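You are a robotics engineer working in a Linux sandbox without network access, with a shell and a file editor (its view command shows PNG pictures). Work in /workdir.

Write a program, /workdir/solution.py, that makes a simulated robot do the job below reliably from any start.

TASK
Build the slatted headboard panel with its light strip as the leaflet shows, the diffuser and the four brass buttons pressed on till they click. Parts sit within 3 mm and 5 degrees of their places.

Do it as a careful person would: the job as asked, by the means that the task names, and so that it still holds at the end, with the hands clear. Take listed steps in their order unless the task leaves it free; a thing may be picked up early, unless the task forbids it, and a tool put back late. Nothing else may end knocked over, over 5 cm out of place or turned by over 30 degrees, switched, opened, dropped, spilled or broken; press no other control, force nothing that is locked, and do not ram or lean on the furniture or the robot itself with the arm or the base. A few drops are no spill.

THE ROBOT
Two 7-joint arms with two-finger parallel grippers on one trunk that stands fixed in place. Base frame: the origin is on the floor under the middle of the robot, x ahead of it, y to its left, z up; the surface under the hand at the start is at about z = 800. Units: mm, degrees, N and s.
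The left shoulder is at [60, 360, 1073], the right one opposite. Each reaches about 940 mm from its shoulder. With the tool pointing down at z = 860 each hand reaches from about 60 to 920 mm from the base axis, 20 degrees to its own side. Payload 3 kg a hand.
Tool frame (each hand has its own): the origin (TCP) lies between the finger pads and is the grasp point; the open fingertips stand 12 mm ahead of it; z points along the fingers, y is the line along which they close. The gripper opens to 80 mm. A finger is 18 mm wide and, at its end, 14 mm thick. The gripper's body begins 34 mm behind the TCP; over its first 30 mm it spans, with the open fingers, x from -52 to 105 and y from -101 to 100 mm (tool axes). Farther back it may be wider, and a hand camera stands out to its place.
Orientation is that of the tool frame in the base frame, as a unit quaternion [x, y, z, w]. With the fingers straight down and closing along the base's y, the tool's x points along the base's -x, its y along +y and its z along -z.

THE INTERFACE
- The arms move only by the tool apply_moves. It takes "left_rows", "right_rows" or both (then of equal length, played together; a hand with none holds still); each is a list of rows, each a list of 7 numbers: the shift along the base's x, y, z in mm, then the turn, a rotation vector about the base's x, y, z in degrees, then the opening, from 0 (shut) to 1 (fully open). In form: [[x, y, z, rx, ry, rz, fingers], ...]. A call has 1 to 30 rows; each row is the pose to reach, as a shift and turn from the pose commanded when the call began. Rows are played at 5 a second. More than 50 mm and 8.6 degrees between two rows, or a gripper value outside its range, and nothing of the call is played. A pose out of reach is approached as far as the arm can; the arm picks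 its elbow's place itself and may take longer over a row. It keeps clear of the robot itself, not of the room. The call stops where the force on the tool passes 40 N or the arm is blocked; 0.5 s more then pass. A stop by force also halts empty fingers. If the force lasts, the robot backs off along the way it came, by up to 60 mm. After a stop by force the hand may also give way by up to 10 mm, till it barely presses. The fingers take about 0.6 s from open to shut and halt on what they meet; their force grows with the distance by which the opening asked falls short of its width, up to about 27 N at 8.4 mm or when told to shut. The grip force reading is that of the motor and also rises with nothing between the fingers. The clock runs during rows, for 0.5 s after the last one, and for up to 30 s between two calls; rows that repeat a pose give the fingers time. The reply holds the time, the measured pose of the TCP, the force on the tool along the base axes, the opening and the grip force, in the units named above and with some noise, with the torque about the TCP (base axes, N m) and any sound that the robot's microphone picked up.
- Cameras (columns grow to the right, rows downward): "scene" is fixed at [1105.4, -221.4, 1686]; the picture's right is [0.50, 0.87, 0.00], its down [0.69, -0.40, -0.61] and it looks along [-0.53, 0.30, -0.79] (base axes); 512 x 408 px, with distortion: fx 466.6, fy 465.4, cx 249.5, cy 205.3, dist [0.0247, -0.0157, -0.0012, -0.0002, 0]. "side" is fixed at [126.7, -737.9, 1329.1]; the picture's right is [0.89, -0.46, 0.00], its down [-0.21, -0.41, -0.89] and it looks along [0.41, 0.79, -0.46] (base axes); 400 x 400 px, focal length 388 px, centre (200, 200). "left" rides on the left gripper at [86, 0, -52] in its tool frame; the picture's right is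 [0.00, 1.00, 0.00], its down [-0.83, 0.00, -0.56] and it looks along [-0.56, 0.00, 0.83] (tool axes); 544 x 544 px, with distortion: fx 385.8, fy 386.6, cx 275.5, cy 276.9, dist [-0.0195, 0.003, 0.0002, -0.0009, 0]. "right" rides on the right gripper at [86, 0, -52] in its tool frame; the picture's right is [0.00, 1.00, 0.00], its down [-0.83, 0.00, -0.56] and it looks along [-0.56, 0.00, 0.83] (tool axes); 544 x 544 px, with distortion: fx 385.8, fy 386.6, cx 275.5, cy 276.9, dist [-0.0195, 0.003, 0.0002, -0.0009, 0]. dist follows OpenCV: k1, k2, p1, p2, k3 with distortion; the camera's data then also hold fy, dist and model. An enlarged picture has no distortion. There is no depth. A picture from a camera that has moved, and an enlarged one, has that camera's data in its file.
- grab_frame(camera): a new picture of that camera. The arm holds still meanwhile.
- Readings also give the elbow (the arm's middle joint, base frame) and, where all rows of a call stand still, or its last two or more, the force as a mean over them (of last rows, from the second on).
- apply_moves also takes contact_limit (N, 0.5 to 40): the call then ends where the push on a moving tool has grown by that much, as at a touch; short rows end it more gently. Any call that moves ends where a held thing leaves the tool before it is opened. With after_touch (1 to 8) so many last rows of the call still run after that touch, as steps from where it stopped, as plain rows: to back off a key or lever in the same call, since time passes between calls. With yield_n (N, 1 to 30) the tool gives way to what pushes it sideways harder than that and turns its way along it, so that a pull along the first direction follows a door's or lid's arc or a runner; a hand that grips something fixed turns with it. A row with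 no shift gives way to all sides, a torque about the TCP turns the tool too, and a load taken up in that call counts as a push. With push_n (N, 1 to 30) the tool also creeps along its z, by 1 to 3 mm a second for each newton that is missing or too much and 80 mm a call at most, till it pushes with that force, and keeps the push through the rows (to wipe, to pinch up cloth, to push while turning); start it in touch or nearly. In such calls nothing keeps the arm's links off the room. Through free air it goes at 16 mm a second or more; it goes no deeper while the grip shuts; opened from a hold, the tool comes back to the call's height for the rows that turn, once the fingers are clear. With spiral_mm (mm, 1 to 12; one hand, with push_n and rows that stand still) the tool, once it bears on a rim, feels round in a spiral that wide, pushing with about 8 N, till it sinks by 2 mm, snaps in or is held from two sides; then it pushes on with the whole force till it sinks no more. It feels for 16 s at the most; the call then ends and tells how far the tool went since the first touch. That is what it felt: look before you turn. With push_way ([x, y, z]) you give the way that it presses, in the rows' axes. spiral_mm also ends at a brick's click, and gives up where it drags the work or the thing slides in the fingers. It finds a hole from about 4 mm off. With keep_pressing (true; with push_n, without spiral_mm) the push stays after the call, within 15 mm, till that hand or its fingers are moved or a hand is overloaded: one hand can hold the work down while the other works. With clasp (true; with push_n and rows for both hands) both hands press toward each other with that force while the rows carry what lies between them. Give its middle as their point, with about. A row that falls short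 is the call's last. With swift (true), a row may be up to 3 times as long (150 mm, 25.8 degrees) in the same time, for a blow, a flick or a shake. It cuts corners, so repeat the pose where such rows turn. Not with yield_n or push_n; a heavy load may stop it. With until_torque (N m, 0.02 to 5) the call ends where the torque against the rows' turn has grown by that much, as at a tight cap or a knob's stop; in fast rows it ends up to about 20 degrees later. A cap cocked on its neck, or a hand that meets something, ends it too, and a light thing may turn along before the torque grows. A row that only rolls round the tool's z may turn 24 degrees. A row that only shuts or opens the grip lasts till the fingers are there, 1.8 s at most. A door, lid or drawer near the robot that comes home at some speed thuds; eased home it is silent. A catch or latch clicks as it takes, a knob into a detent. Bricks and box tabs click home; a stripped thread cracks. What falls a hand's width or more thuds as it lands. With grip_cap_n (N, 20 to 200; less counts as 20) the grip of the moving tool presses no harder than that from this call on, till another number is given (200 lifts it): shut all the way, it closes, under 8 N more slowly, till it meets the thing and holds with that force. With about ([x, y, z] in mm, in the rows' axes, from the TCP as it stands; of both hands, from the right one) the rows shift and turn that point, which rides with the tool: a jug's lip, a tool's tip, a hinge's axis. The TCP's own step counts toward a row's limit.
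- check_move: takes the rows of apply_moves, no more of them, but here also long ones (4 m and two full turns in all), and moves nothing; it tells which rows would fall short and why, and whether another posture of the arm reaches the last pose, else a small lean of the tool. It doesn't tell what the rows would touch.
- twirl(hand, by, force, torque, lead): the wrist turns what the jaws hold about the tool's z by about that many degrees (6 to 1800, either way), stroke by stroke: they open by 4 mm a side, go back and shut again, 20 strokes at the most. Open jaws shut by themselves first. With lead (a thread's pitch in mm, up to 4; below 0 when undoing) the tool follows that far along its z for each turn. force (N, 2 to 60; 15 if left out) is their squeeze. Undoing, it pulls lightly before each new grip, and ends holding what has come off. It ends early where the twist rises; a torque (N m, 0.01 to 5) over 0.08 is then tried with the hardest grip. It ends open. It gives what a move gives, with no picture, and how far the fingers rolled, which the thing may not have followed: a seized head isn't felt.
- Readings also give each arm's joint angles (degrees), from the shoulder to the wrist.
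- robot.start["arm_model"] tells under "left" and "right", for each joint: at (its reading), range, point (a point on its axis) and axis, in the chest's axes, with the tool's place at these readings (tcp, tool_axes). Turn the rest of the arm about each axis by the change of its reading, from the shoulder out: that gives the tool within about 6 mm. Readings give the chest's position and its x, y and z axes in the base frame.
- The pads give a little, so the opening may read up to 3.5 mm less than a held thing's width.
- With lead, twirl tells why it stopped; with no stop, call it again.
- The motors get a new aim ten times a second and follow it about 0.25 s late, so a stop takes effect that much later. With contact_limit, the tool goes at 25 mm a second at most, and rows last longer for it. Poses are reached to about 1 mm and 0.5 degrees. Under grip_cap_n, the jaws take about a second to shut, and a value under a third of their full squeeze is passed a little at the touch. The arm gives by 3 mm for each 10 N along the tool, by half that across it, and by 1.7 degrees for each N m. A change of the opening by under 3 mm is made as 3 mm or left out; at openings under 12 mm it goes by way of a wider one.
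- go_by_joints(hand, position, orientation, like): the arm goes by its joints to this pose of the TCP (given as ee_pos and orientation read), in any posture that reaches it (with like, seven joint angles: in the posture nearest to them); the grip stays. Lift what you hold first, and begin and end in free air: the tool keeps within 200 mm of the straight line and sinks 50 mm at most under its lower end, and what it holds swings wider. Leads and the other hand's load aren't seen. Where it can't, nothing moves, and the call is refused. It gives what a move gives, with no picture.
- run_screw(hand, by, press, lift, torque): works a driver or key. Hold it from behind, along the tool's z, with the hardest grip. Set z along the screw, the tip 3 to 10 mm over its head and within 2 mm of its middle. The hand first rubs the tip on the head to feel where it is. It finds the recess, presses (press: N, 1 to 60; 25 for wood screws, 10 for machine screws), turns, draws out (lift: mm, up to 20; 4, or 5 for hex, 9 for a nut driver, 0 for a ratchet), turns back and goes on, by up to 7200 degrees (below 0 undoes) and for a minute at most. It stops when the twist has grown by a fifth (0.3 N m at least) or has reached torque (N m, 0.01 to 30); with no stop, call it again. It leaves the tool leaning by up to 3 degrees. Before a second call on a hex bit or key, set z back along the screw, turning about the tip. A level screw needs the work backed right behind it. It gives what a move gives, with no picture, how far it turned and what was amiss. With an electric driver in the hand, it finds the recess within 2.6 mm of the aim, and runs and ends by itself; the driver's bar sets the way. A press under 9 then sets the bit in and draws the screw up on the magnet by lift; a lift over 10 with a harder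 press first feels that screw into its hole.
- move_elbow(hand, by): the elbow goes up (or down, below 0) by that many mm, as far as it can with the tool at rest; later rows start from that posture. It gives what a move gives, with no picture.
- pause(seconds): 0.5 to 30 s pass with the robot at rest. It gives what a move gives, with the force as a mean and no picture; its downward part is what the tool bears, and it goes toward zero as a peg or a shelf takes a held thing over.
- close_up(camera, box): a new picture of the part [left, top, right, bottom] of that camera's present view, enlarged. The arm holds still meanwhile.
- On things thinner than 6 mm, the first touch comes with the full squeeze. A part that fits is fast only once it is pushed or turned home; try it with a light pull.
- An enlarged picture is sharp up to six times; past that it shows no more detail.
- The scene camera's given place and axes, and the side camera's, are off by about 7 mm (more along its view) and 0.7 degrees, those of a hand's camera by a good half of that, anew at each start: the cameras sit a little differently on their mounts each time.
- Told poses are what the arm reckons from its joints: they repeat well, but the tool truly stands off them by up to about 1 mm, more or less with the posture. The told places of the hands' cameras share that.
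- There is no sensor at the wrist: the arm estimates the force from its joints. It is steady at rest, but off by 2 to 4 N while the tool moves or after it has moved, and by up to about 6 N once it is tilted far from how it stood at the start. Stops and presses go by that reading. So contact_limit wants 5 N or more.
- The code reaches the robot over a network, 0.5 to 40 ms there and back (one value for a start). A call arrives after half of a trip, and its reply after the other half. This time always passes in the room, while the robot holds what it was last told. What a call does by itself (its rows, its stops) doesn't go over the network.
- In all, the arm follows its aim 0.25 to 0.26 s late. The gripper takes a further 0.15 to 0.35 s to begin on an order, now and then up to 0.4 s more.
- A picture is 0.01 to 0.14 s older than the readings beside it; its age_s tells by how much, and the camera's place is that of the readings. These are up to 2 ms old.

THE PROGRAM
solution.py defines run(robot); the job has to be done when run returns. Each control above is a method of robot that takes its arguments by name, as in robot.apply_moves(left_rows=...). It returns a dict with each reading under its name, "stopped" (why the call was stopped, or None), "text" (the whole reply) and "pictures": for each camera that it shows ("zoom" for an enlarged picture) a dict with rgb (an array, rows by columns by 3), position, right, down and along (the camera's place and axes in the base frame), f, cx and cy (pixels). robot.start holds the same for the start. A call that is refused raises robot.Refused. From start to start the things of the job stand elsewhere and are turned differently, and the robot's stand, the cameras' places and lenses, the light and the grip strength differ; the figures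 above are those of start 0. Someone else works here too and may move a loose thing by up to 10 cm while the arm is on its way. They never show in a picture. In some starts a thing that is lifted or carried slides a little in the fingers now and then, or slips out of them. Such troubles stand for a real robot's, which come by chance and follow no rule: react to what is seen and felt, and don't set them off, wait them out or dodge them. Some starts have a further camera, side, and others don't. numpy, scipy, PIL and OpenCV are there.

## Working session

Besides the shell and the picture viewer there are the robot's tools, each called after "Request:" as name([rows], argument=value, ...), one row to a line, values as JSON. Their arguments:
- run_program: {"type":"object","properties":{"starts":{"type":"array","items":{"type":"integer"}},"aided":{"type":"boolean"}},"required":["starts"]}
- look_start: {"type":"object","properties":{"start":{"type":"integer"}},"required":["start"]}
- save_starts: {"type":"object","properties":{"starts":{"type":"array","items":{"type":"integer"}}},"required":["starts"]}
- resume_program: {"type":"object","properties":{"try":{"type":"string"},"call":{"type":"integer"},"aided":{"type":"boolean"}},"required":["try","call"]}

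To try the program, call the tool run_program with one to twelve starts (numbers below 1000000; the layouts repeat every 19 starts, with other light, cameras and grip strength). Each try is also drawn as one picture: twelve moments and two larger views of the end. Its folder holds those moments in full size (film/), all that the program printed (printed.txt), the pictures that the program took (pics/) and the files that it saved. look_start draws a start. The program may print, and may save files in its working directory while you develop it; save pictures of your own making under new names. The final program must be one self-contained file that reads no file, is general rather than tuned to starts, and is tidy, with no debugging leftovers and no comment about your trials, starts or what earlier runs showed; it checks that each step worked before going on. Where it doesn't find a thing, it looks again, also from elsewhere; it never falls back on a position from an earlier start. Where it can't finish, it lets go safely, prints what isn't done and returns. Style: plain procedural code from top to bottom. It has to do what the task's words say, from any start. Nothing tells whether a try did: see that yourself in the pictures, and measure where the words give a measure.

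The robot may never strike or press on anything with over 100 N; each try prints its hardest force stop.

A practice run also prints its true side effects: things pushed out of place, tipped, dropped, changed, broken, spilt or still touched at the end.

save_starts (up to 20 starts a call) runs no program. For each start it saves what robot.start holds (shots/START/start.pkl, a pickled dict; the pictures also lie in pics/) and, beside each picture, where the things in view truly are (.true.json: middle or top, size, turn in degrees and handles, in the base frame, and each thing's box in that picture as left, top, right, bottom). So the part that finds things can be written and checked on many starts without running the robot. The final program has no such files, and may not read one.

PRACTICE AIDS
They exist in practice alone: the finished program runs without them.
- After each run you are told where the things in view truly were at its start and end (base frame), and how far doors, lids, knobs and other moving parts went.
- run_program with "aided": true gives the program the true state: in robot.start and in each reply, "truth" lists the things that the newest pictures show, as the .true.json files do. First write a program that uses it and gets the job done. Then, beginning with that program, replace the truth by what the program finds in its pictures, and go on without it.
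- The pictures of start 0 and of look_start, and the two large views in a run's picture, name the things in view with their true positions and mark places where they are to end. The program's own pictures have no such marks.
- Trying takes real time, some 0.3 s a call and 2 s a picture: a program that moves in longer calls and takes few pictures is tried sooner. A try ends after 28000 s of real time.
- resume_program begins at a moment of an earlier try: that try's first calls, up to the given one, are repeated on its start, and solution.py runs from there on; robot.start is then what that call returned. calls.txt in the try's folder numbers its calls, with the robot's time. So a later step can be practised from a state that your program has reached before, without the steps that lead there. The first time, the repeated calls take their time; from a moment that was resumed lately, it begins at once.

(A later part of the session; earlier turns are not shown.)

View /workdir/v/a.png

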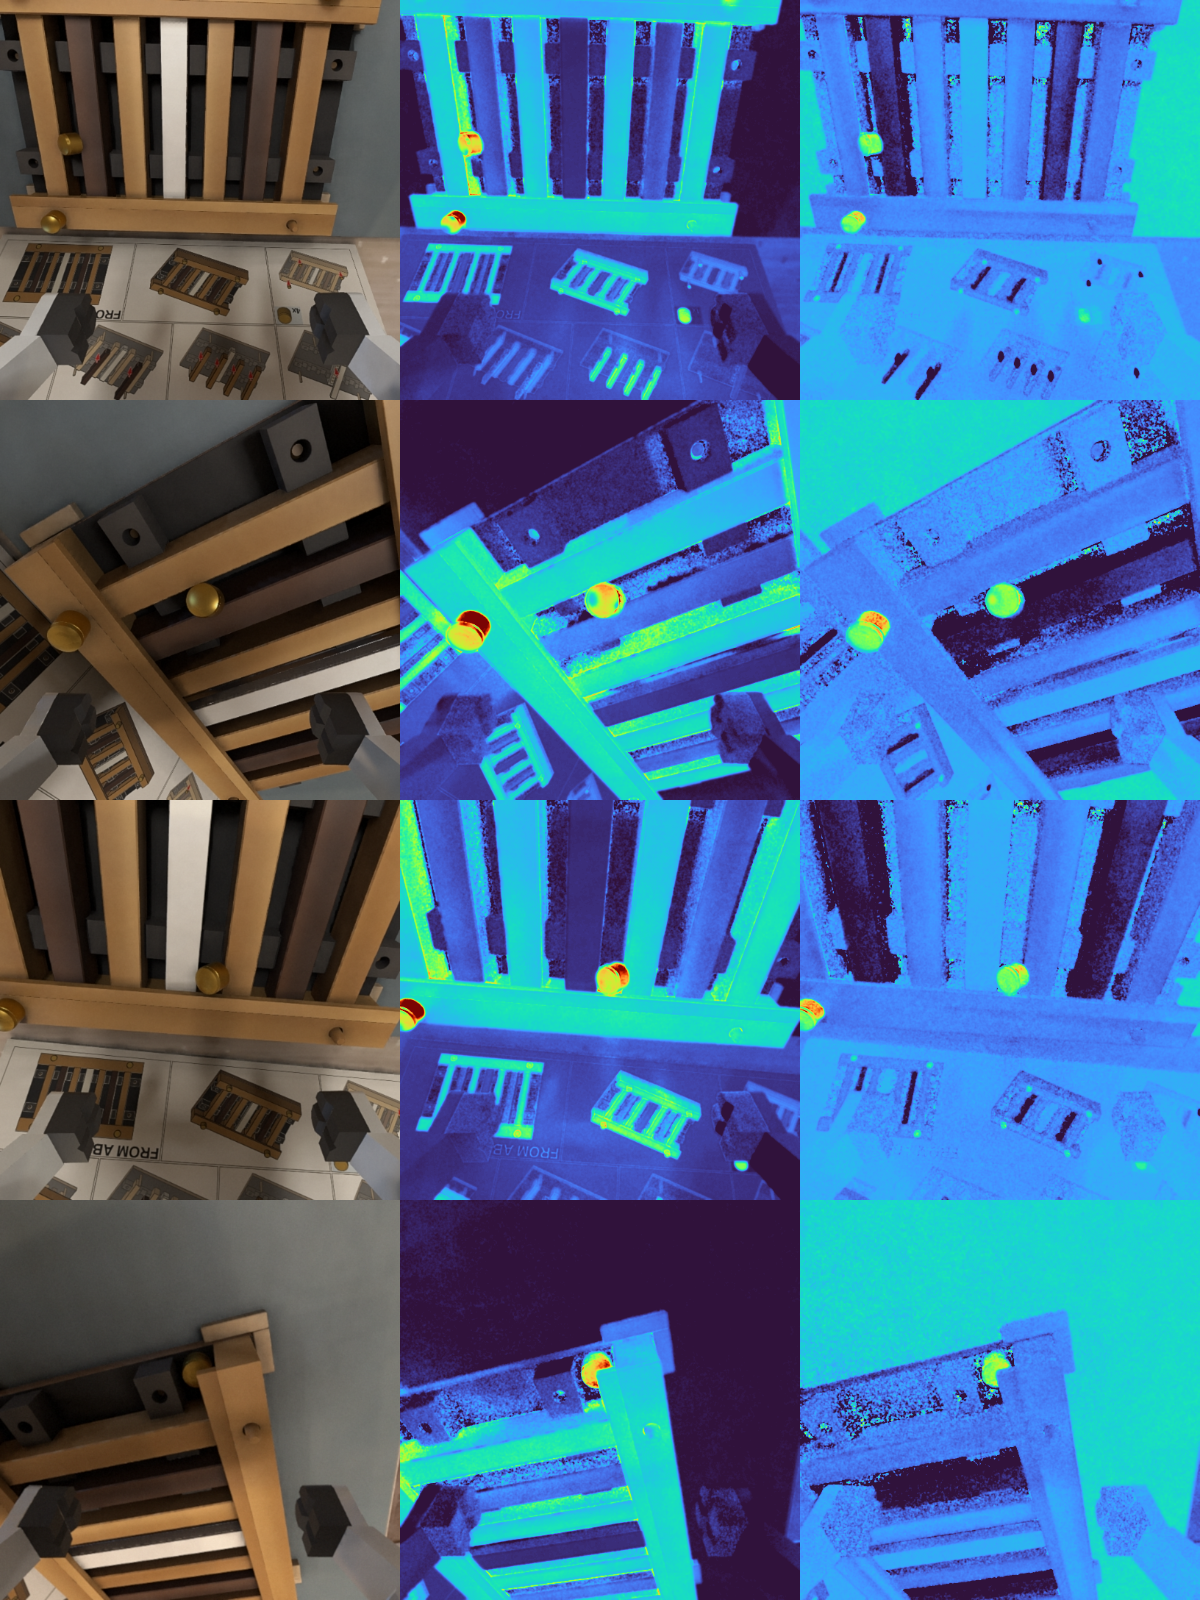

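```bash
cd /workdir; wc -l src/*.py; cat build.py; cat src/a_base.py src/b_shapes.py
```

```text
   77 src/a_base.py
  178 src/b_shapes.py
  206 src/c_fit.py
   59 src/d_panel.py
  255 src/e_find.py
   68 src/f_buttons.py
  272 src/g_arm.py
  236 src/h_survey.py
  217 src/i_plan.py
  211 src/j_handle.py
  181 src/k_seat.py
   60 src/z_run.py
 2020 total
"""build.py [final] [stop=N] [resume=RUN:STEP] [extra=FILE] [key=value]"""
import sys,glob,base64,pickle,zlib
src=''.join(open(f).read() for f in sorted(glob.glob('/workdir/src/[a-z]_*.py')))
opt=dict(a.split('=') for a in sys.argv[1:] if '=' in a)
if 'final' in sys.argv: src=''.join(l for l in src.splitlines(True) if not l.rstrip().endswith('#DBG'))
else:
    O={k:eval(v) for k,v in opt.items() if k not in('resume','extra')}
    if 'resume' in opt:
        run,step=opt['resume'].split(':'); f=glob.glob(f'/workdir/runs/{run}*/state_{int(step):02d}.z')[0]
        b=open(f,'rb').read(); O['state']=base64.b64encode(b).decode(); print('resume',f.split('/')[3],'call',pickle.loads(zlib.decompress(b))[0])
    src+=open('/workdir/dbg.py').read()+'OPT = %r\n'%O
    if 'extra' in opt: src+=open(opt['extra']).read()
open('/workdir/solution.py','w').write(src); compile(src,'solution.py','exec')
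"""Builds the slatted headboard panel with its light strip.

Lengths are in mm, angles in degrees and poses are 4 x 4 matrices. Once the panel is found,
all poses are given in its frame: origin in the middle of its top face, x away from the robot.
A part's own frame lies in the middle of its bounding box, x along the part and z up.
"""
from contextlib import suppress
from itertools import compress, islice, product

import cv2
import numpy as np
from scipy.ndimage import gaussian_filter1d, maximum_filter1d, percentile_filter
from scipy.spatial.transform import Rotation

HANDS = ('left', 'right')
SIDE = {'left': 1, 'right': -1}
BOARD_LEVEL = -12.0
TABLE_LEVEL = -24.0
SHORT_DOWELS = [(x, y) for x in (-45, 45) for y in (-133, 133)]
TALL_DOWELS = [(x, y) for x in (-93, 93) for y in (-110, 110)]
NOTCH_PITCH = 36.0

STATE = {}


# ---------------------------------------------------------------- poses

def shift(x=0.0, y=0.0, z=0.0):
    pose = np.eye(4)
    pose[:3, 3] = x, y, z
    return pose


def turn(x=0.0, y=0.0, z=0.0):
    """The pose that turns by this rotation vector."""
    pose = np.eye(4)
    pose[:3, :3] = Rotation.from_rotvec([x, y, z], degrees=True).as_matrix()
    return pose


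def twist(values):
    return shift(*values[:3]) @ turn(*values[3:6])


def turn_vector(pose):
    return Rotation.from_matrix(pose[:3, :3]).as_rotvec(degrees=True)


def inverse(pose):
    return np.linalg.inv(pose)


def apply(pose, points):
    return np.asarray(points, float) @ pose[:3, :3].T + pose[:3, 3]


def length(vector):
    return np.linalg.norm(vector, axis=-1)


def heading(vector):
    return np.degrees(np.arctan2(vector[1], vector[0]))


def tilt_of(pose):
    return np.degrees(np.arccos(np.clip(pose[2, 2], -1, 1)))


def apart(a, b):
    """Distance and angle between two poses."""
    return length(a[:3, 3] - b[:3, 3]), length(turn_vector(a @ inverse(b)))


def lattice(*axes):
    return np.stack(np.meshgrid(*axes, indexing='ij'), -1).reshape(-1, len(axes)).astype(float)


# ---------------------------------------------------------------- shapes
# An edge is a list of samples (point, direction); a box is (low corner, high corner).

def line(a, b):
    a, b = np.array(a, float), np.array(b, float)
    span = length(b - a)
    count = int(np.ceil(span / (3 if span < 45 else 6)))
    steps = (np.arange(count)[:, None] + 0.75) / (count + 0.5)
    return np.hstack([a + (b - a) * steps, np.tile((b - a) / span, (count, 1))])


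def outline(corners):
    return [line(a, b) for a, b in zip(corners, corners[1:] + corners[:1])]


def rectangle(x, y, z, middle=0.0):
    return outline([(middle - x, -y, z), (middle + x, -y, z), (middle + x, y, z), (middle - x, y, z)])


def circle(x, y, z, radius, count=12):
    angle = np.arange(count) * 2 * np.pi / count
    cos, sin, zero = np.cos(angle), np.sin(angle), np.zeros(count)
    return np.stack([x + radius * cos, y + radius * sin, z + zero, -sin, cos, zero], 1)


def prism(profile, half):
    """The edges of an (x, z) profile drawn out along y."""
    edges = [line((x, -half, z), (x, half, z)) for x, z in profile]
    for y in (-half, half):
        edges += outline([(x, y, z) for x, z in profile])
    return edges


def box(x0, x1, y0, y1, z0, z1):
    return np.array([[x0, y0, z0], [x1, y1, z1]], float)


def make_shape(size, edges, boxes, posts=()):
    """Posts are upright cylinders (x, y, radius, foot, top), whose outline depends on the view."""
    return {'size': np.array(size, float), 'edges': np.vstack(edges), 'boxes': np.array(boxes), 'posts': posts}


def bridge_shape(height, groove):
    """A slat or the channel: a bar with two notches underneath."""
    top, foot, notch = height / 2, -height / 2, 4 - height / 2
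    underside = [(80, foot), (56.5, foot), (56.5, notch), (33.5, notch), (33.5, foot)]
    edges = prism([(-80, top), (80, top)] + underside + [(-x, z) for x, z in underside[::-1]], 10)
    boxes = [box(a, b, -10, 10, foot, top - groove) for a, b in ((-80, -56.5), (-33.5, 33.5), (56.5, 80))]
    boxes.append(box(-80, 80, -10, 10, notch, top - groove))
    if groove:
        edges += rectangle(65.5, 6.5, top) + rectangle(65.5, 6.5, top - groove)
        boxes += [box(-80, 80, a, a + 3.5, notch, top) for a in (-10, 6.5)]
        boxes += [box(a, a + 14.5, -10, 10, notch, top) for a in (-80, 65.5)]
    return make_shape((160, 20, height), edges, boxes)


def batten_shape():
    profile, teeth, last = [(-147.5, -10), (-147.5, 10)], [], -147.5
    for notch in range(-3, 4):
        a, b = notch * NOTCH_PITCH - 10.3, notch * NOTCH_PITCH + 10.3
        profile += [(a - 1.5, 10), (a, 8.5), (a, 0), (b, 0), (b, 8.5), (b + 1.5, 10)]
        teeth.append(box(last, a, -11, 11, -10, 8.5))
        last = b
    edges = prism(profile + [(147.5, 10), (147.5, -10)], 11)
    edges += [circle(x, 0, z, 4.5) for x in (-133, 133) for z in (-10, 10)]
    teeth.append(box(last, 147.5, -11, 11, -10, 8.5))
    crowns = [tooth + [[1.5, 0, 0], [-1.5, 0, 1.5]] for tooth in teeth]
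    return make_shape((295, 22, 20), edges, [box(-147.5, 147.5, -11, 11, -10, 0)] + teeth + crowns)


def rail_shape():
    """The lip points along +y."""
    edges = np.vstack(prism([(-16, -19), (-16, 19), (16, 19), (16, 15), (6, 15), (6, -19)], 150))
    holes = [circle(x, -5, z, 4.5, 16) for x in (-110, 110) for z in (-19, 19)]
    return make_shape((300, 32, 38), [edges[:, [1, 0, 2, 4, 3, 5]]] + holes,
                      [box(-150, 150, -16, 6, -19, 19), box(-150, 150, -16, 16, 15, 19)])


def plain_shape(size, marks):
    x, y, z = np.array(size) / 2
    return make_shape(size, prism([(-x, -z), (-x, z), (x, z), (x, -z)], y) + marks, [box(-x, x, -y, y, -z, z)])


def panel_shape():
    """The frame lies in the middle of the top face."""
    posts = [(x, y, 4, 0, 11) for x, y in SHORT_DOWELS] + [(x, y, 4, 0, 45) for x, y in TALL_DOWELS]
    tips = [circle(x, y, top + 3, 2.4, 8) for x, y, _, _, top in posts]
    boxes = [box(x - 2.8, x + 2.8, y - 2.8, y + 2.8, 0, top) for x, y, _, _, top in posts]
    return make_shape((210, 300, 12), rectangle(105, 150, 0) + tips, boxes + [box(-105, 105, -150, 150, -12, 0)], posts)


def jig_shape():
    """The work board and the four corners that hold the panel, in the panel's frame."""
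    corner = (box(75, 116, 150, 161, BOARD_LEVEL, 0), box(105, 116, 120, 161, BOARD_LEVEL, 0))
    corners = [np.sort(part * [x, y, 1], 0) for part in corner for x in (-1, 1) for y in (-1, 1)]
    return make_shape((340, 900, 12), rectangle(170, 450, BOARD_LEVEL, -40),
                      [box(-210, 130, -450, 450, TABLE_LEVEL, BOARD_LEVEL)] + corners)


def leaflet_shape():
    """The leaning card with its ruled boxes, and its foot plate. The frame lies in the middle of the lower edge."""
    def on_card(y, up):
        return up * 0.5, y, up * 0.866

    edges = outline([on_card(-210, 7), on_card(210, 7), on_card(210, 304), on_card(-210, 304)])
    edges += [line(on_card(-202, up), on_card(202, up)) for up in (14.5, 102, 190, 278)]
    edges += [line(on_card(y, 15), on_card(y, 278)) for y in (-202, 101, 202)]
    steps = [box(up * 0.5 + 1, 160, -210, 210, 0, up * 0.866) for up in range(8, 305, 8)]
    return make_shape((160, 420, 264), edges, steps + [box(4, 200, -210, 210, 0, 3)])


def nose_shape(sections, rims):
    """The round nose of a tool that overhangs the bench. The frame lies in its tip, z along it."""
    posts = [(0, 0, radius, foot, top) for radius, foot, top in sections]
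    boxes = [box(-0.7 * radius, 0.7 * radius, -0.7 * radius, 0.7 * radius, foot, top) for radius, foot, top in sections]
    return make_shape((56, 56, 260), [circle(0, 0, z, radius, 12 + int(1.5 * radius)) for z, radius in rims], boxes, posts)


def assembly_shape(parts):
    """The panel with these parts in their seats, as one shape."""
    panel = SHAPES['panel']
    edges, boxes = [panel['edges']], [panel['boxes']]
    for part in parts:
        shape, pose = SHAPES[part['kind']], part['pose']
        edges.append(np.hstack([apply(pose, shape['edges'][:, :3]), shape['edges'][:, 3:] @ pose[:3, :3].T]))
        boxes.append(np.sort(apply(pose, shape['boxes']), 1))
    return make_shape(panel['size'], edges, np.vstack(boxes), panel['posts'])


LED_PLACES = (np.arange(8) - 3.5) * 15
SHAPES = {
    'panel': panel_shape(),
    'jig': jig_shape(),
    'leaflet': leaflet_shape(),
    'drill': nose_shape(((3.2, 0, 45), (20, 45, 100), (28, 100, 260)), ((0, 3.2), (45, 8.5), (92, 20.5), (113, 26))),
    'glue gun': nose_shape(((7, 0, 32), (15, 32, 85), (24, 85, 165), (6, 165, 240)), ((32, 10), (165, 20))),
    'batten': batten_shape(),
    'channel': bridge_shape(18, 5),
    'strip': plain_shape((130, 12, 10.6), [edge for x in LED_PLACES for edge in rectangle(3, 3, 5.6, x)]),
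    'diffuser': plain_shape((160, 20, 9), rectangle(65.5, 6.5, -4.5)),
    'oak slat': bridge_shape(27, 0),
    'walnut slat': bridge_shape(27, 0),
    'rail': rail_shape(),
    'button': make_shape((18, 18, 15), [circle(0, 0, -7.5, 9, 28)],
                         [box(-x, x, -y, y, -7.5, 7.5) for x, y in ((8.5, 4), (7, 7), (4, 8.5))]),
}


def post_edges(eye, x, y, radius, foot, top):
    toward = np.arctan2(eye[1] - y, eye[0] - x)
    spread = np.arccos(min(radius / np.hypot(eye[0] - x, eye[1] - y), 1))
    rims = [(x + radius * np.cos(angle), y + radius * np.sin(angle)) for angle in (toward - spread, toward + spread)]
    return [line((*rim, foot), (*rim, top)) for rim in rims]


def button_edges(eye):
    """What this eye sees of a button: the rims of its base, hole and dome, and its outline."""
    base, shoulder = SHAPES['button']['edges'], circle(0, 0, 3.7, 9, 28)
    outward = base[:, :3] * [1 / 9, 1 / 9, 0]
    side_seen = ((eye - base[:, :3]) * outward).sum(1) > 0
    dome_seen = ((eye - shoulder[:, :3]) * (outward + [0, 0, 1])).sum(1) > 0
    edges = [base[side_seen | (eye[2] < -7.5)], shoulder[side_seen | dome_seen]]
    if np.hypot(*eye[:2]) > 0.2 * length(eye):
        edges += post_edges(eye, 0, 0, 9, -7.5, 3.7)
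    if eye[2] < -0.25 * length(eye):
        edges.append(circle(0, 0, -7.5, 4.2, 20))
    axes = np.linalg.svd([eye - [0, 0, -5]])[2][[1, 2, 0]]
    dome = circle(0, 0, 0, 12.5, 40).reshape(-1, 2, 3) @ axes + [[0, 0, -5], [0, 0, 0]]
    return np.vstack(edges + [dome[dome[:, 0, 2] > 4.5].reshape(-1, 6)])


def finger_boxes(gap):
    """Both fingers in the tool frame."""
    steps = ((14, -6, 12), (18, -15, -6), (22, -24, -15), (26, -34, -24))
    one = [box(-9, 9, gap / 2, gap / 2 + thickness, back, front) for thickness, back, front in steps]
    return np.array(one + [np.sort(part * [1, -1, 1], 0) for part in one])
```

```bash
cd /workdir; cat src/c_fit.py src/d_panel.py
```

```text
# ---------------------------------------------------------------- fitting shapes to pictures

def make_view(hand, picture, tool, gap):
    told = shift(*picture['position'])
    left, _, right = np.linalg.svd(np.array([picture['right'], picture['down'], picture['along']]).T)
    told[:3, :3] = left @ right
    told = STATE['frame'][hand] @ told
    image = cv2.GaussianBlur(picture['rgb'].astype(np.float32), (0, 0), 0.7)
    return {'hand': hand, 'told': told, 'eye': told @ STATE['mount'][hand], 'tool': tool, 'gap': gap,
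            'image': image, 'faint': 1.5 + 2 * np.median(length(np.diff(image, axis=1))),
            'focal': np.array([picture['f'], picture.get('fy') or picture['f']]),
            'centre': np.array([picture['cx'], picture['cy']]) - 0.5,
            'lens': np.zeros(5) if picture.get('dist') is None else np.array(picture['dist'])}


def pixels(view, points):
    """Where points given in the camera's frame lie in the picture."""
    x, y = (points[..., axis] / np.maximum(points[..., 2], 1) for axis in (0, 1))
    k1, k2, p1, p2, _ = view['lens']
    square = np.minimum(x * x + y * y, 2)
    scale = 1 + k1 * square + k2 * square ** 2
    bent = [x * scale + 2 * p1 * x * y + p2 * (square + 2 * x * x), y * scale + p1 * (square + 2 * y * y) + 2 * p2 * x * y]
    return view['centre'] + view['focal'] * np.stack(bent, -1)


def project(view, points):
    return pixels(view, apply(inverse(view['eye']), points))


def ground_point(view, point, level):
    """Where the line of sight through the point meets this level."""
    eye = view['eye'][:3, 3]
    return eye + (point - eye) * (level - eye[2]) / (point[..., 2:] - eye[2])


def sample(image, spots):
    flat = spots.reshape(len(spots), -1, 2).astype(np.float32)
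    values = cv2.remap(image, flat[..., 0], flat[..., 1], cv2.INTER_LINEAR, borderMode=cv2.BORDER_REPLICATE)
    return values.reshape(spots.shape[:-1] + image.shape[2:])


def behind(points, eye, pose, boxes, grow=-0.15):
    """Which points the boxes hide from the eye."""
    start = apply(inverse(pose), points)[:, None]
    ray = apply(inverse(pose), eye) - start + 1e-9
    a, b = (boxes[:, 0] - grow - start) / ray, (boxes[:, 1] + grow - start) / ray
    return (np.maximum(np.minimum(a, b).max(2), 0) < np.minimum(np.maximum(a, b).min(2), 1)).any(1)


def in_sight(view, points, things=()):
    """Which points are in the picture and hidden neither by the fingers nor by these things."""
    spots, eye = project(view, points), view['eye'][:3, 3]
    seen = (spots.min(1) > 4) & (spots.max(1) < view['image'].shape[0] - 5)
    seen &= ~behind(points, eye, view['tool'], finger_boxes(view['gap'] + 1), 1)
    for thing in things:
        seen &= ~behind(points, eye, thing['pose'], SHAPES[thing['kind']]['boxes'])
    return seen


def visible_edges(view, kind, pose, others):
    """The samples of a shape's edges that this view shows, in the shape's frame."""
    eye, shape = apply(inverse(pose), view['eye'][:3, 3]), SHAPES[kind]
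    if kind == 'button':
        edges = button_edges(eye)
    else:
        edges = np.vstack([shape['edges']] + [edge for post in shape['posts'] for edge in post_edges(eye, *post)])
        others = [{'kind': kind, 'pose': pose}, *others]
    ray = eye - edges[:, :3]
    across = length(np.cross(ray, edges[:, 3:])) > 0.25 * length(ray)
    return edges[across & in_sight(view, apply(pose, edges[:, :3]), others)]


def trace_edges(view, kind, pose, reach, others=()):
    """Samples the picture's contrast across each visible edge, reach mm to either side."""
    edges = visible_edges(view, kind, pose, others)
    if len(edges) < 3:
        return None
    relative = inverse(view['eye']) @ pose
    points = edges[:, :3]
    spots = pixels(view, apply(relative, points))
    along = pixels(view, apply(relative, points + 0.2 * edges[:, 3:])) - spots
    along /= length(along)[:, None]
    normal = along[:, ::-1] * [-1, 1]
    scale = view['focal'][0] / np.maximum(apply(relative, points)[:, 2], 30)
    half = int(2 * min(max(reach * np.median(scale), 2), 70)) + 4
    steps = np.arange(-half - 1, half + 2) / 2
    grid = (spots[:, None, None] + steps[:, None, None] * normal[:, None, None]
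            + np.array([-1.5, 0, 1.5])[:, None] * along[:, None, None])
    colours = sample(view['image'], grid).mean(2)
    contrast = length(colours[:, 2:] - colours[:, :-2])
    crest = (contrast / (maximum_filter1d(contrast, 7, axis=1) + 1e-6)) ** 4
    moved = [pixels(view, apply(relative @ twist(0.01 * step), points)) for step in np.eye(6)]
    slopes = np.stack([((other - spots) * normal).sum(1) / 0.01 for other in moved], 1)
    return {'view': view, 'points': points, 'lengthwise': abs(edges[:, 3]) > 0.99, 'spots': spots, 'normal': normal,
            'scale': scale, 'half': half, 'slopes': slopes, 'contrast': contrast,
            'ridge': crest * contrast ** 2 / (contrast ** 2 + view['faint'] ** 2)}


def nearest_crests(trace, reach):
    """Offset in pixels, and weight, of the likeliest crest near each edge sample."""
    contrast, half = trace['contrast'], trace['half']
    steps = np.arange(-half + 1, half) / 2
    peak = (contrast[:, 1:-1] >= contrast[:, 2:]) & (contrast[:, 1:-1] >= contrast[:, :-2])
    width = np.maximum(0.6 * reach * trace['scale'], 1.0)[:, None]
    merit = peak * np.minimum(contrast[:, 1:-1], 20) * np.exp(-0.5 * (steps / width) ** 2)
    rows, best = np.arange(len(merit)), merit.argmax(1)
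    before, at, after = (contrast[rows, best + step] for step in range(3))
    offset = steps[best] + 0.25 * (before - after) / np.minimum(before - 2 * at + after, -1e-6)
    return offset, (merit.max(1) > 1.2) * np.minimum(at / 12, 1)


def traces_of(views, kind, pose, reach, others):
    traces = [trace_edges(view, kind, pose, reach, others) for view in views]
    return [trace for trace in traces if trace]


def search_pose(views, kind, pose, spread, others=()):
    """The pose, within about this spread of shifts and turns, whose edges meet most contrast."""
    spread = np.array(spread, float)
    size = SHAPES[kind]['size']
    sweeps = spread * [1, 1, 1, size[1] / 115, size[0] / 170, size[0] / 170]
    traces = traces_of(views, kind, pose, 2.2 * sweeps.max(), others)
    if not traces:
        return pose
    random = np.random.default_rng(0)
    elite, cover = np.zeros((1, 6)), np.diag(spread ** 2)
    coarseness = min(800 ** (-sweeps.max() / sweeps.sum()), 0.1)
    for stage in range(5 if coarseness > 0.02 else 2):
        tries = elite[random.integers(len(elite), size=800)] + random.multivariate_normal(np.zeros(6), cover, 800)
        tries = np.vstack([elite, tries])
        score = -0.5 * ((tries / (spread + 1e-6)) ** 2).sum(1)
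        for trace in traces:
            ridge = gaussian_filter1d(trace['ridge'], max(coarseness * 0.65 ** stage * trace['half'], 1.2), axis=1)
            ridge = np.pad(ridge - ridge.mean(1, keepdims=True), ((0, 0), (1, 1)))
            index = np.clip(2 * trace['slopes'] @ tries.T + trace['half'] + 1.5, 0, ridge.shape[1] - 1).astype(int)
            score += np.take_along_axis(ridge, index, 1).sum(0)
        elite = tries[np.argsort(-score)[:25]]
        cover = 0.3 * np.cov(elite.T) + 0.1 * cover
    return pose @ twist(elite[0])


def polish_pose(views, kind, pose, spread, others=(), reaches=(2, 1.2, 0.8)):
    """Least squares on the nearest crests; the spread says how far the given pose is trusted."""
    firmness, total = 1 / (np.array(spread, float) + 1e-4) ** 2, np.zeros(6)
    for reach in reaches:
        traces = traces_of(views, kind, pose, reach, others)
        if not traces:
            break
        offset, weight = np.hstack([nearest_crests(trace, reach) for trace in traces])
        slopes = np.vstack([trace['slopes'] for trace in traces])
        noise = np.hstack([np.maximum(0.2 * reach * trace['scale'], 0.4) for trace in traces])
        step = np.zeros(6)
        for _ in range(5):
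            trust = weight / (noise ** 2 + (offset - slopes @ step) ** 2) / 4
            step = np.linalg.solve((slopes.T * trust) @ slopes + np.diag(firmness),
                                   slopes.T @ (trust * offset) - firmness * total)
        pose, total = pose @ twist(step), total + step
    return pose


def support(views, kind, pose, others=()):
    """How clearly (0 to 1) the pictures show each visible edge sample, and which samples run lengthwise."""
    values, lengthwise = [np.zeros(0)], [np.zeros(0, bool)]
    for trace in traces_of(views, kind, pose, 1, others):
        slack = int(round(2 * max(0.75, 0.3 * np.median(trace['scale']))))
        values.append(trace['ridge'][:, trace['half'] - slack:trace['half'] + slack + 1].max(1))
        lengthwise.append(trace['lengthwise'])
    return np.hstack(values), np.hstack(lengthwise)


def share(values):
    """The mean, a little lower where the values are few."""
    return values.sum() / (len(values) + 2)


def clarity(views, kind, pose, others=()):
    """How far the pictures bear out both the long and the short edges of a shape."""
    values, lengthwise = support(views, kind, pose, others)
    return share(values) if kind == 'button' else np.sqrt(share(values[lengthwise]) * share(values[~lengthwise]))


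def evidence(views, kind, pose, others=()):
    """Grows with each edge sample that the pictures show, and falls with each that they don't."""
    return (support(views, kind, pose, others)[0] - 0.55).sum()


def likelier_way_up(views, kind, pose, others=()):
    """A bar has much the same outline upside down; only its notches, groove or lamps tell."""
    flipped = polish_pose(views, kind, pose @ turn(x=180), (0.5, 0.3, 0.3, 0.3, 0.2, 0.2), others)
    return flipped if evidence(views, kind, flipped, others) > max(evidence(views, kind, pose, others), 0) + 8 else pose


def fit_pose(views, kind, pose, spread, others=()):
    return polish_pose(views, kind, search_pose(views, kind, pose, spread, others), spread, others)


def top_view(view, middle, half, step, others=()):
    """The picture laid onto a level square, rows along x. Also returns the points, and which are in sight."""
    offsets = np.arange(-half, half + step / 2, step)
    points = lattice(middle[0] + offsets, middle[1] + offsets, [middle[2]]).reshape(len(offsets), -1, 3)
    coarse = ground_point(view, points[::4, ::4], TABLE_LEVEL)
    seen = in_sight(view, coarse.reshape(-1, 3), others).reshape(coarse.shape[:2]).astype(np.uint8)
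    seen = cv2.resize(cv2.erode(seen, None), points.shape[:2], interpolation=cv2.INTER_NEAREST) > 0
    return sample(view['image'], project(view, points)), points, seen


# ---------------------------------------------------------------- the panel and the cameras' mounts

def spot_panel(view, middle):
    """The panel is the dark rectangle with a bright rim. Returns its rough pose, or None."""
    step, half = 3.0, 420
    image, _, seen = top_view(view, middle, half, step)
    light = np.log(image.mean(2) + 8)
    best_score, best_pose = 0.25, None
    for yaw in range(-90, 90, 3):
        spin = cv2.getRotationMatrix2D((half / step, half / step), -yaw, 1)
        turned, shown = (cv2.warpAffine(layer.astype(np.float32), spin, seen.shape) for layer in (light, seen))
        inner = cv2.blur(turned, (96, 66))
        rough = np.sqrt(np.maximum(cv2.blur(turned ** 2, (96, 66)) - inner ** 2, 0))
        long_rim, short_rim = cv2.blur(turned, (100, 3)), cv2.blur(turned, (3, 70))
        rims = [np.roll(long_rim, way * 37, 0) for way in (-1, 1)] + [np.roll(short_rim, way * 52, 1) for way in (-1, 1)]
        score = (0.5 * np.min(rims, 0) + 0.5 * np.mean(rims, 0) - inner - rough) * (cv2.blur(shown, (104, 74)) > 0.9)
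        row, column = np.unravel_index(score.argmax(), score.shape)
        if score.max() > best_score:
            best_score = score.max()
            best_pose = shift(*middle) @ turn(z=yaw) @ shift(row * step - half, column * step - half)
    return best_pose


def calibrate(hand, views, panel):
    """Finds how the hand's camera sits on its mount, and the panel's pose as this hand reckons it."""
    poses = [fit_pose([view], 'panel', panel, (6, 6, 4, 0.4, 0.4, 0.8)) for view in views]
    good = [support([view], 'panel', pose)[0].sum() > 60 for view, pose in zip(views, poses)]
    views, poses = ([item for item, keep in zip(items, good) if keep] for items in (views, poses))
    if len(views) < 3:
        return None
    spread = np.array([6, 6, 6, 0.6, 0.6, 0.6, 20, 20, 5, 0.02, 0.02, 3] + [0.3, 0.3, 0.3, 0.04, 0.04, 0.04] * len(views))
    values = np.zeros(len(spread))

    def relative(values, index):
        eye = views[index]['told'] @ twist(values[:6] + values[12 + 6 * index:18 + 6 * index])
        return inverse(eye) @ panel @ twist(values[6:12])

    for reach in (1.5, 1.5, 1):
        traces = [trace_edges(view, 'panel', pose, reach) for view, pose in zip(views, poses)]
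        offset, weight = np.hstack([nearest_crests(trace, reach) for trace in traces])

        def misses(values):
            return np.hstack([((pixels(trace['view'], apply(relative(values, index), trace['points']))
                                - trace['spots']) * trace['normal']).sum(1) for index, trace in enumerate(traces)]) - offset

        for noise in (5, 1.5, 0.5, 0.4):
            miss = misses(values)
            slopes = np.stack([(misses(values + 0.01 * step) - miss) / 0.01 for step in np.eye(len(values))], 1)
            trust = weight / (noise ** 2 + miss ** 2) / 2
            values -= np.linalg.solve((slopes.T * trust) @ slopes + np.diag(spread ** -2.0),
                                      slopes.T @ (trust * miss) + values / spread ** 2)
        poses = [view['eye'] @ relative(values, index) for index, view in enumerate(views)]
    STATE['mount'][hand] = twist(values[:6])
    for view in views:
        view['eye'] = view['told'] @ STATE['mount'][hand]
    STATE['dbg'] = values, miss, weight  #DBG
    return panel @ twist(values[6:12])
```

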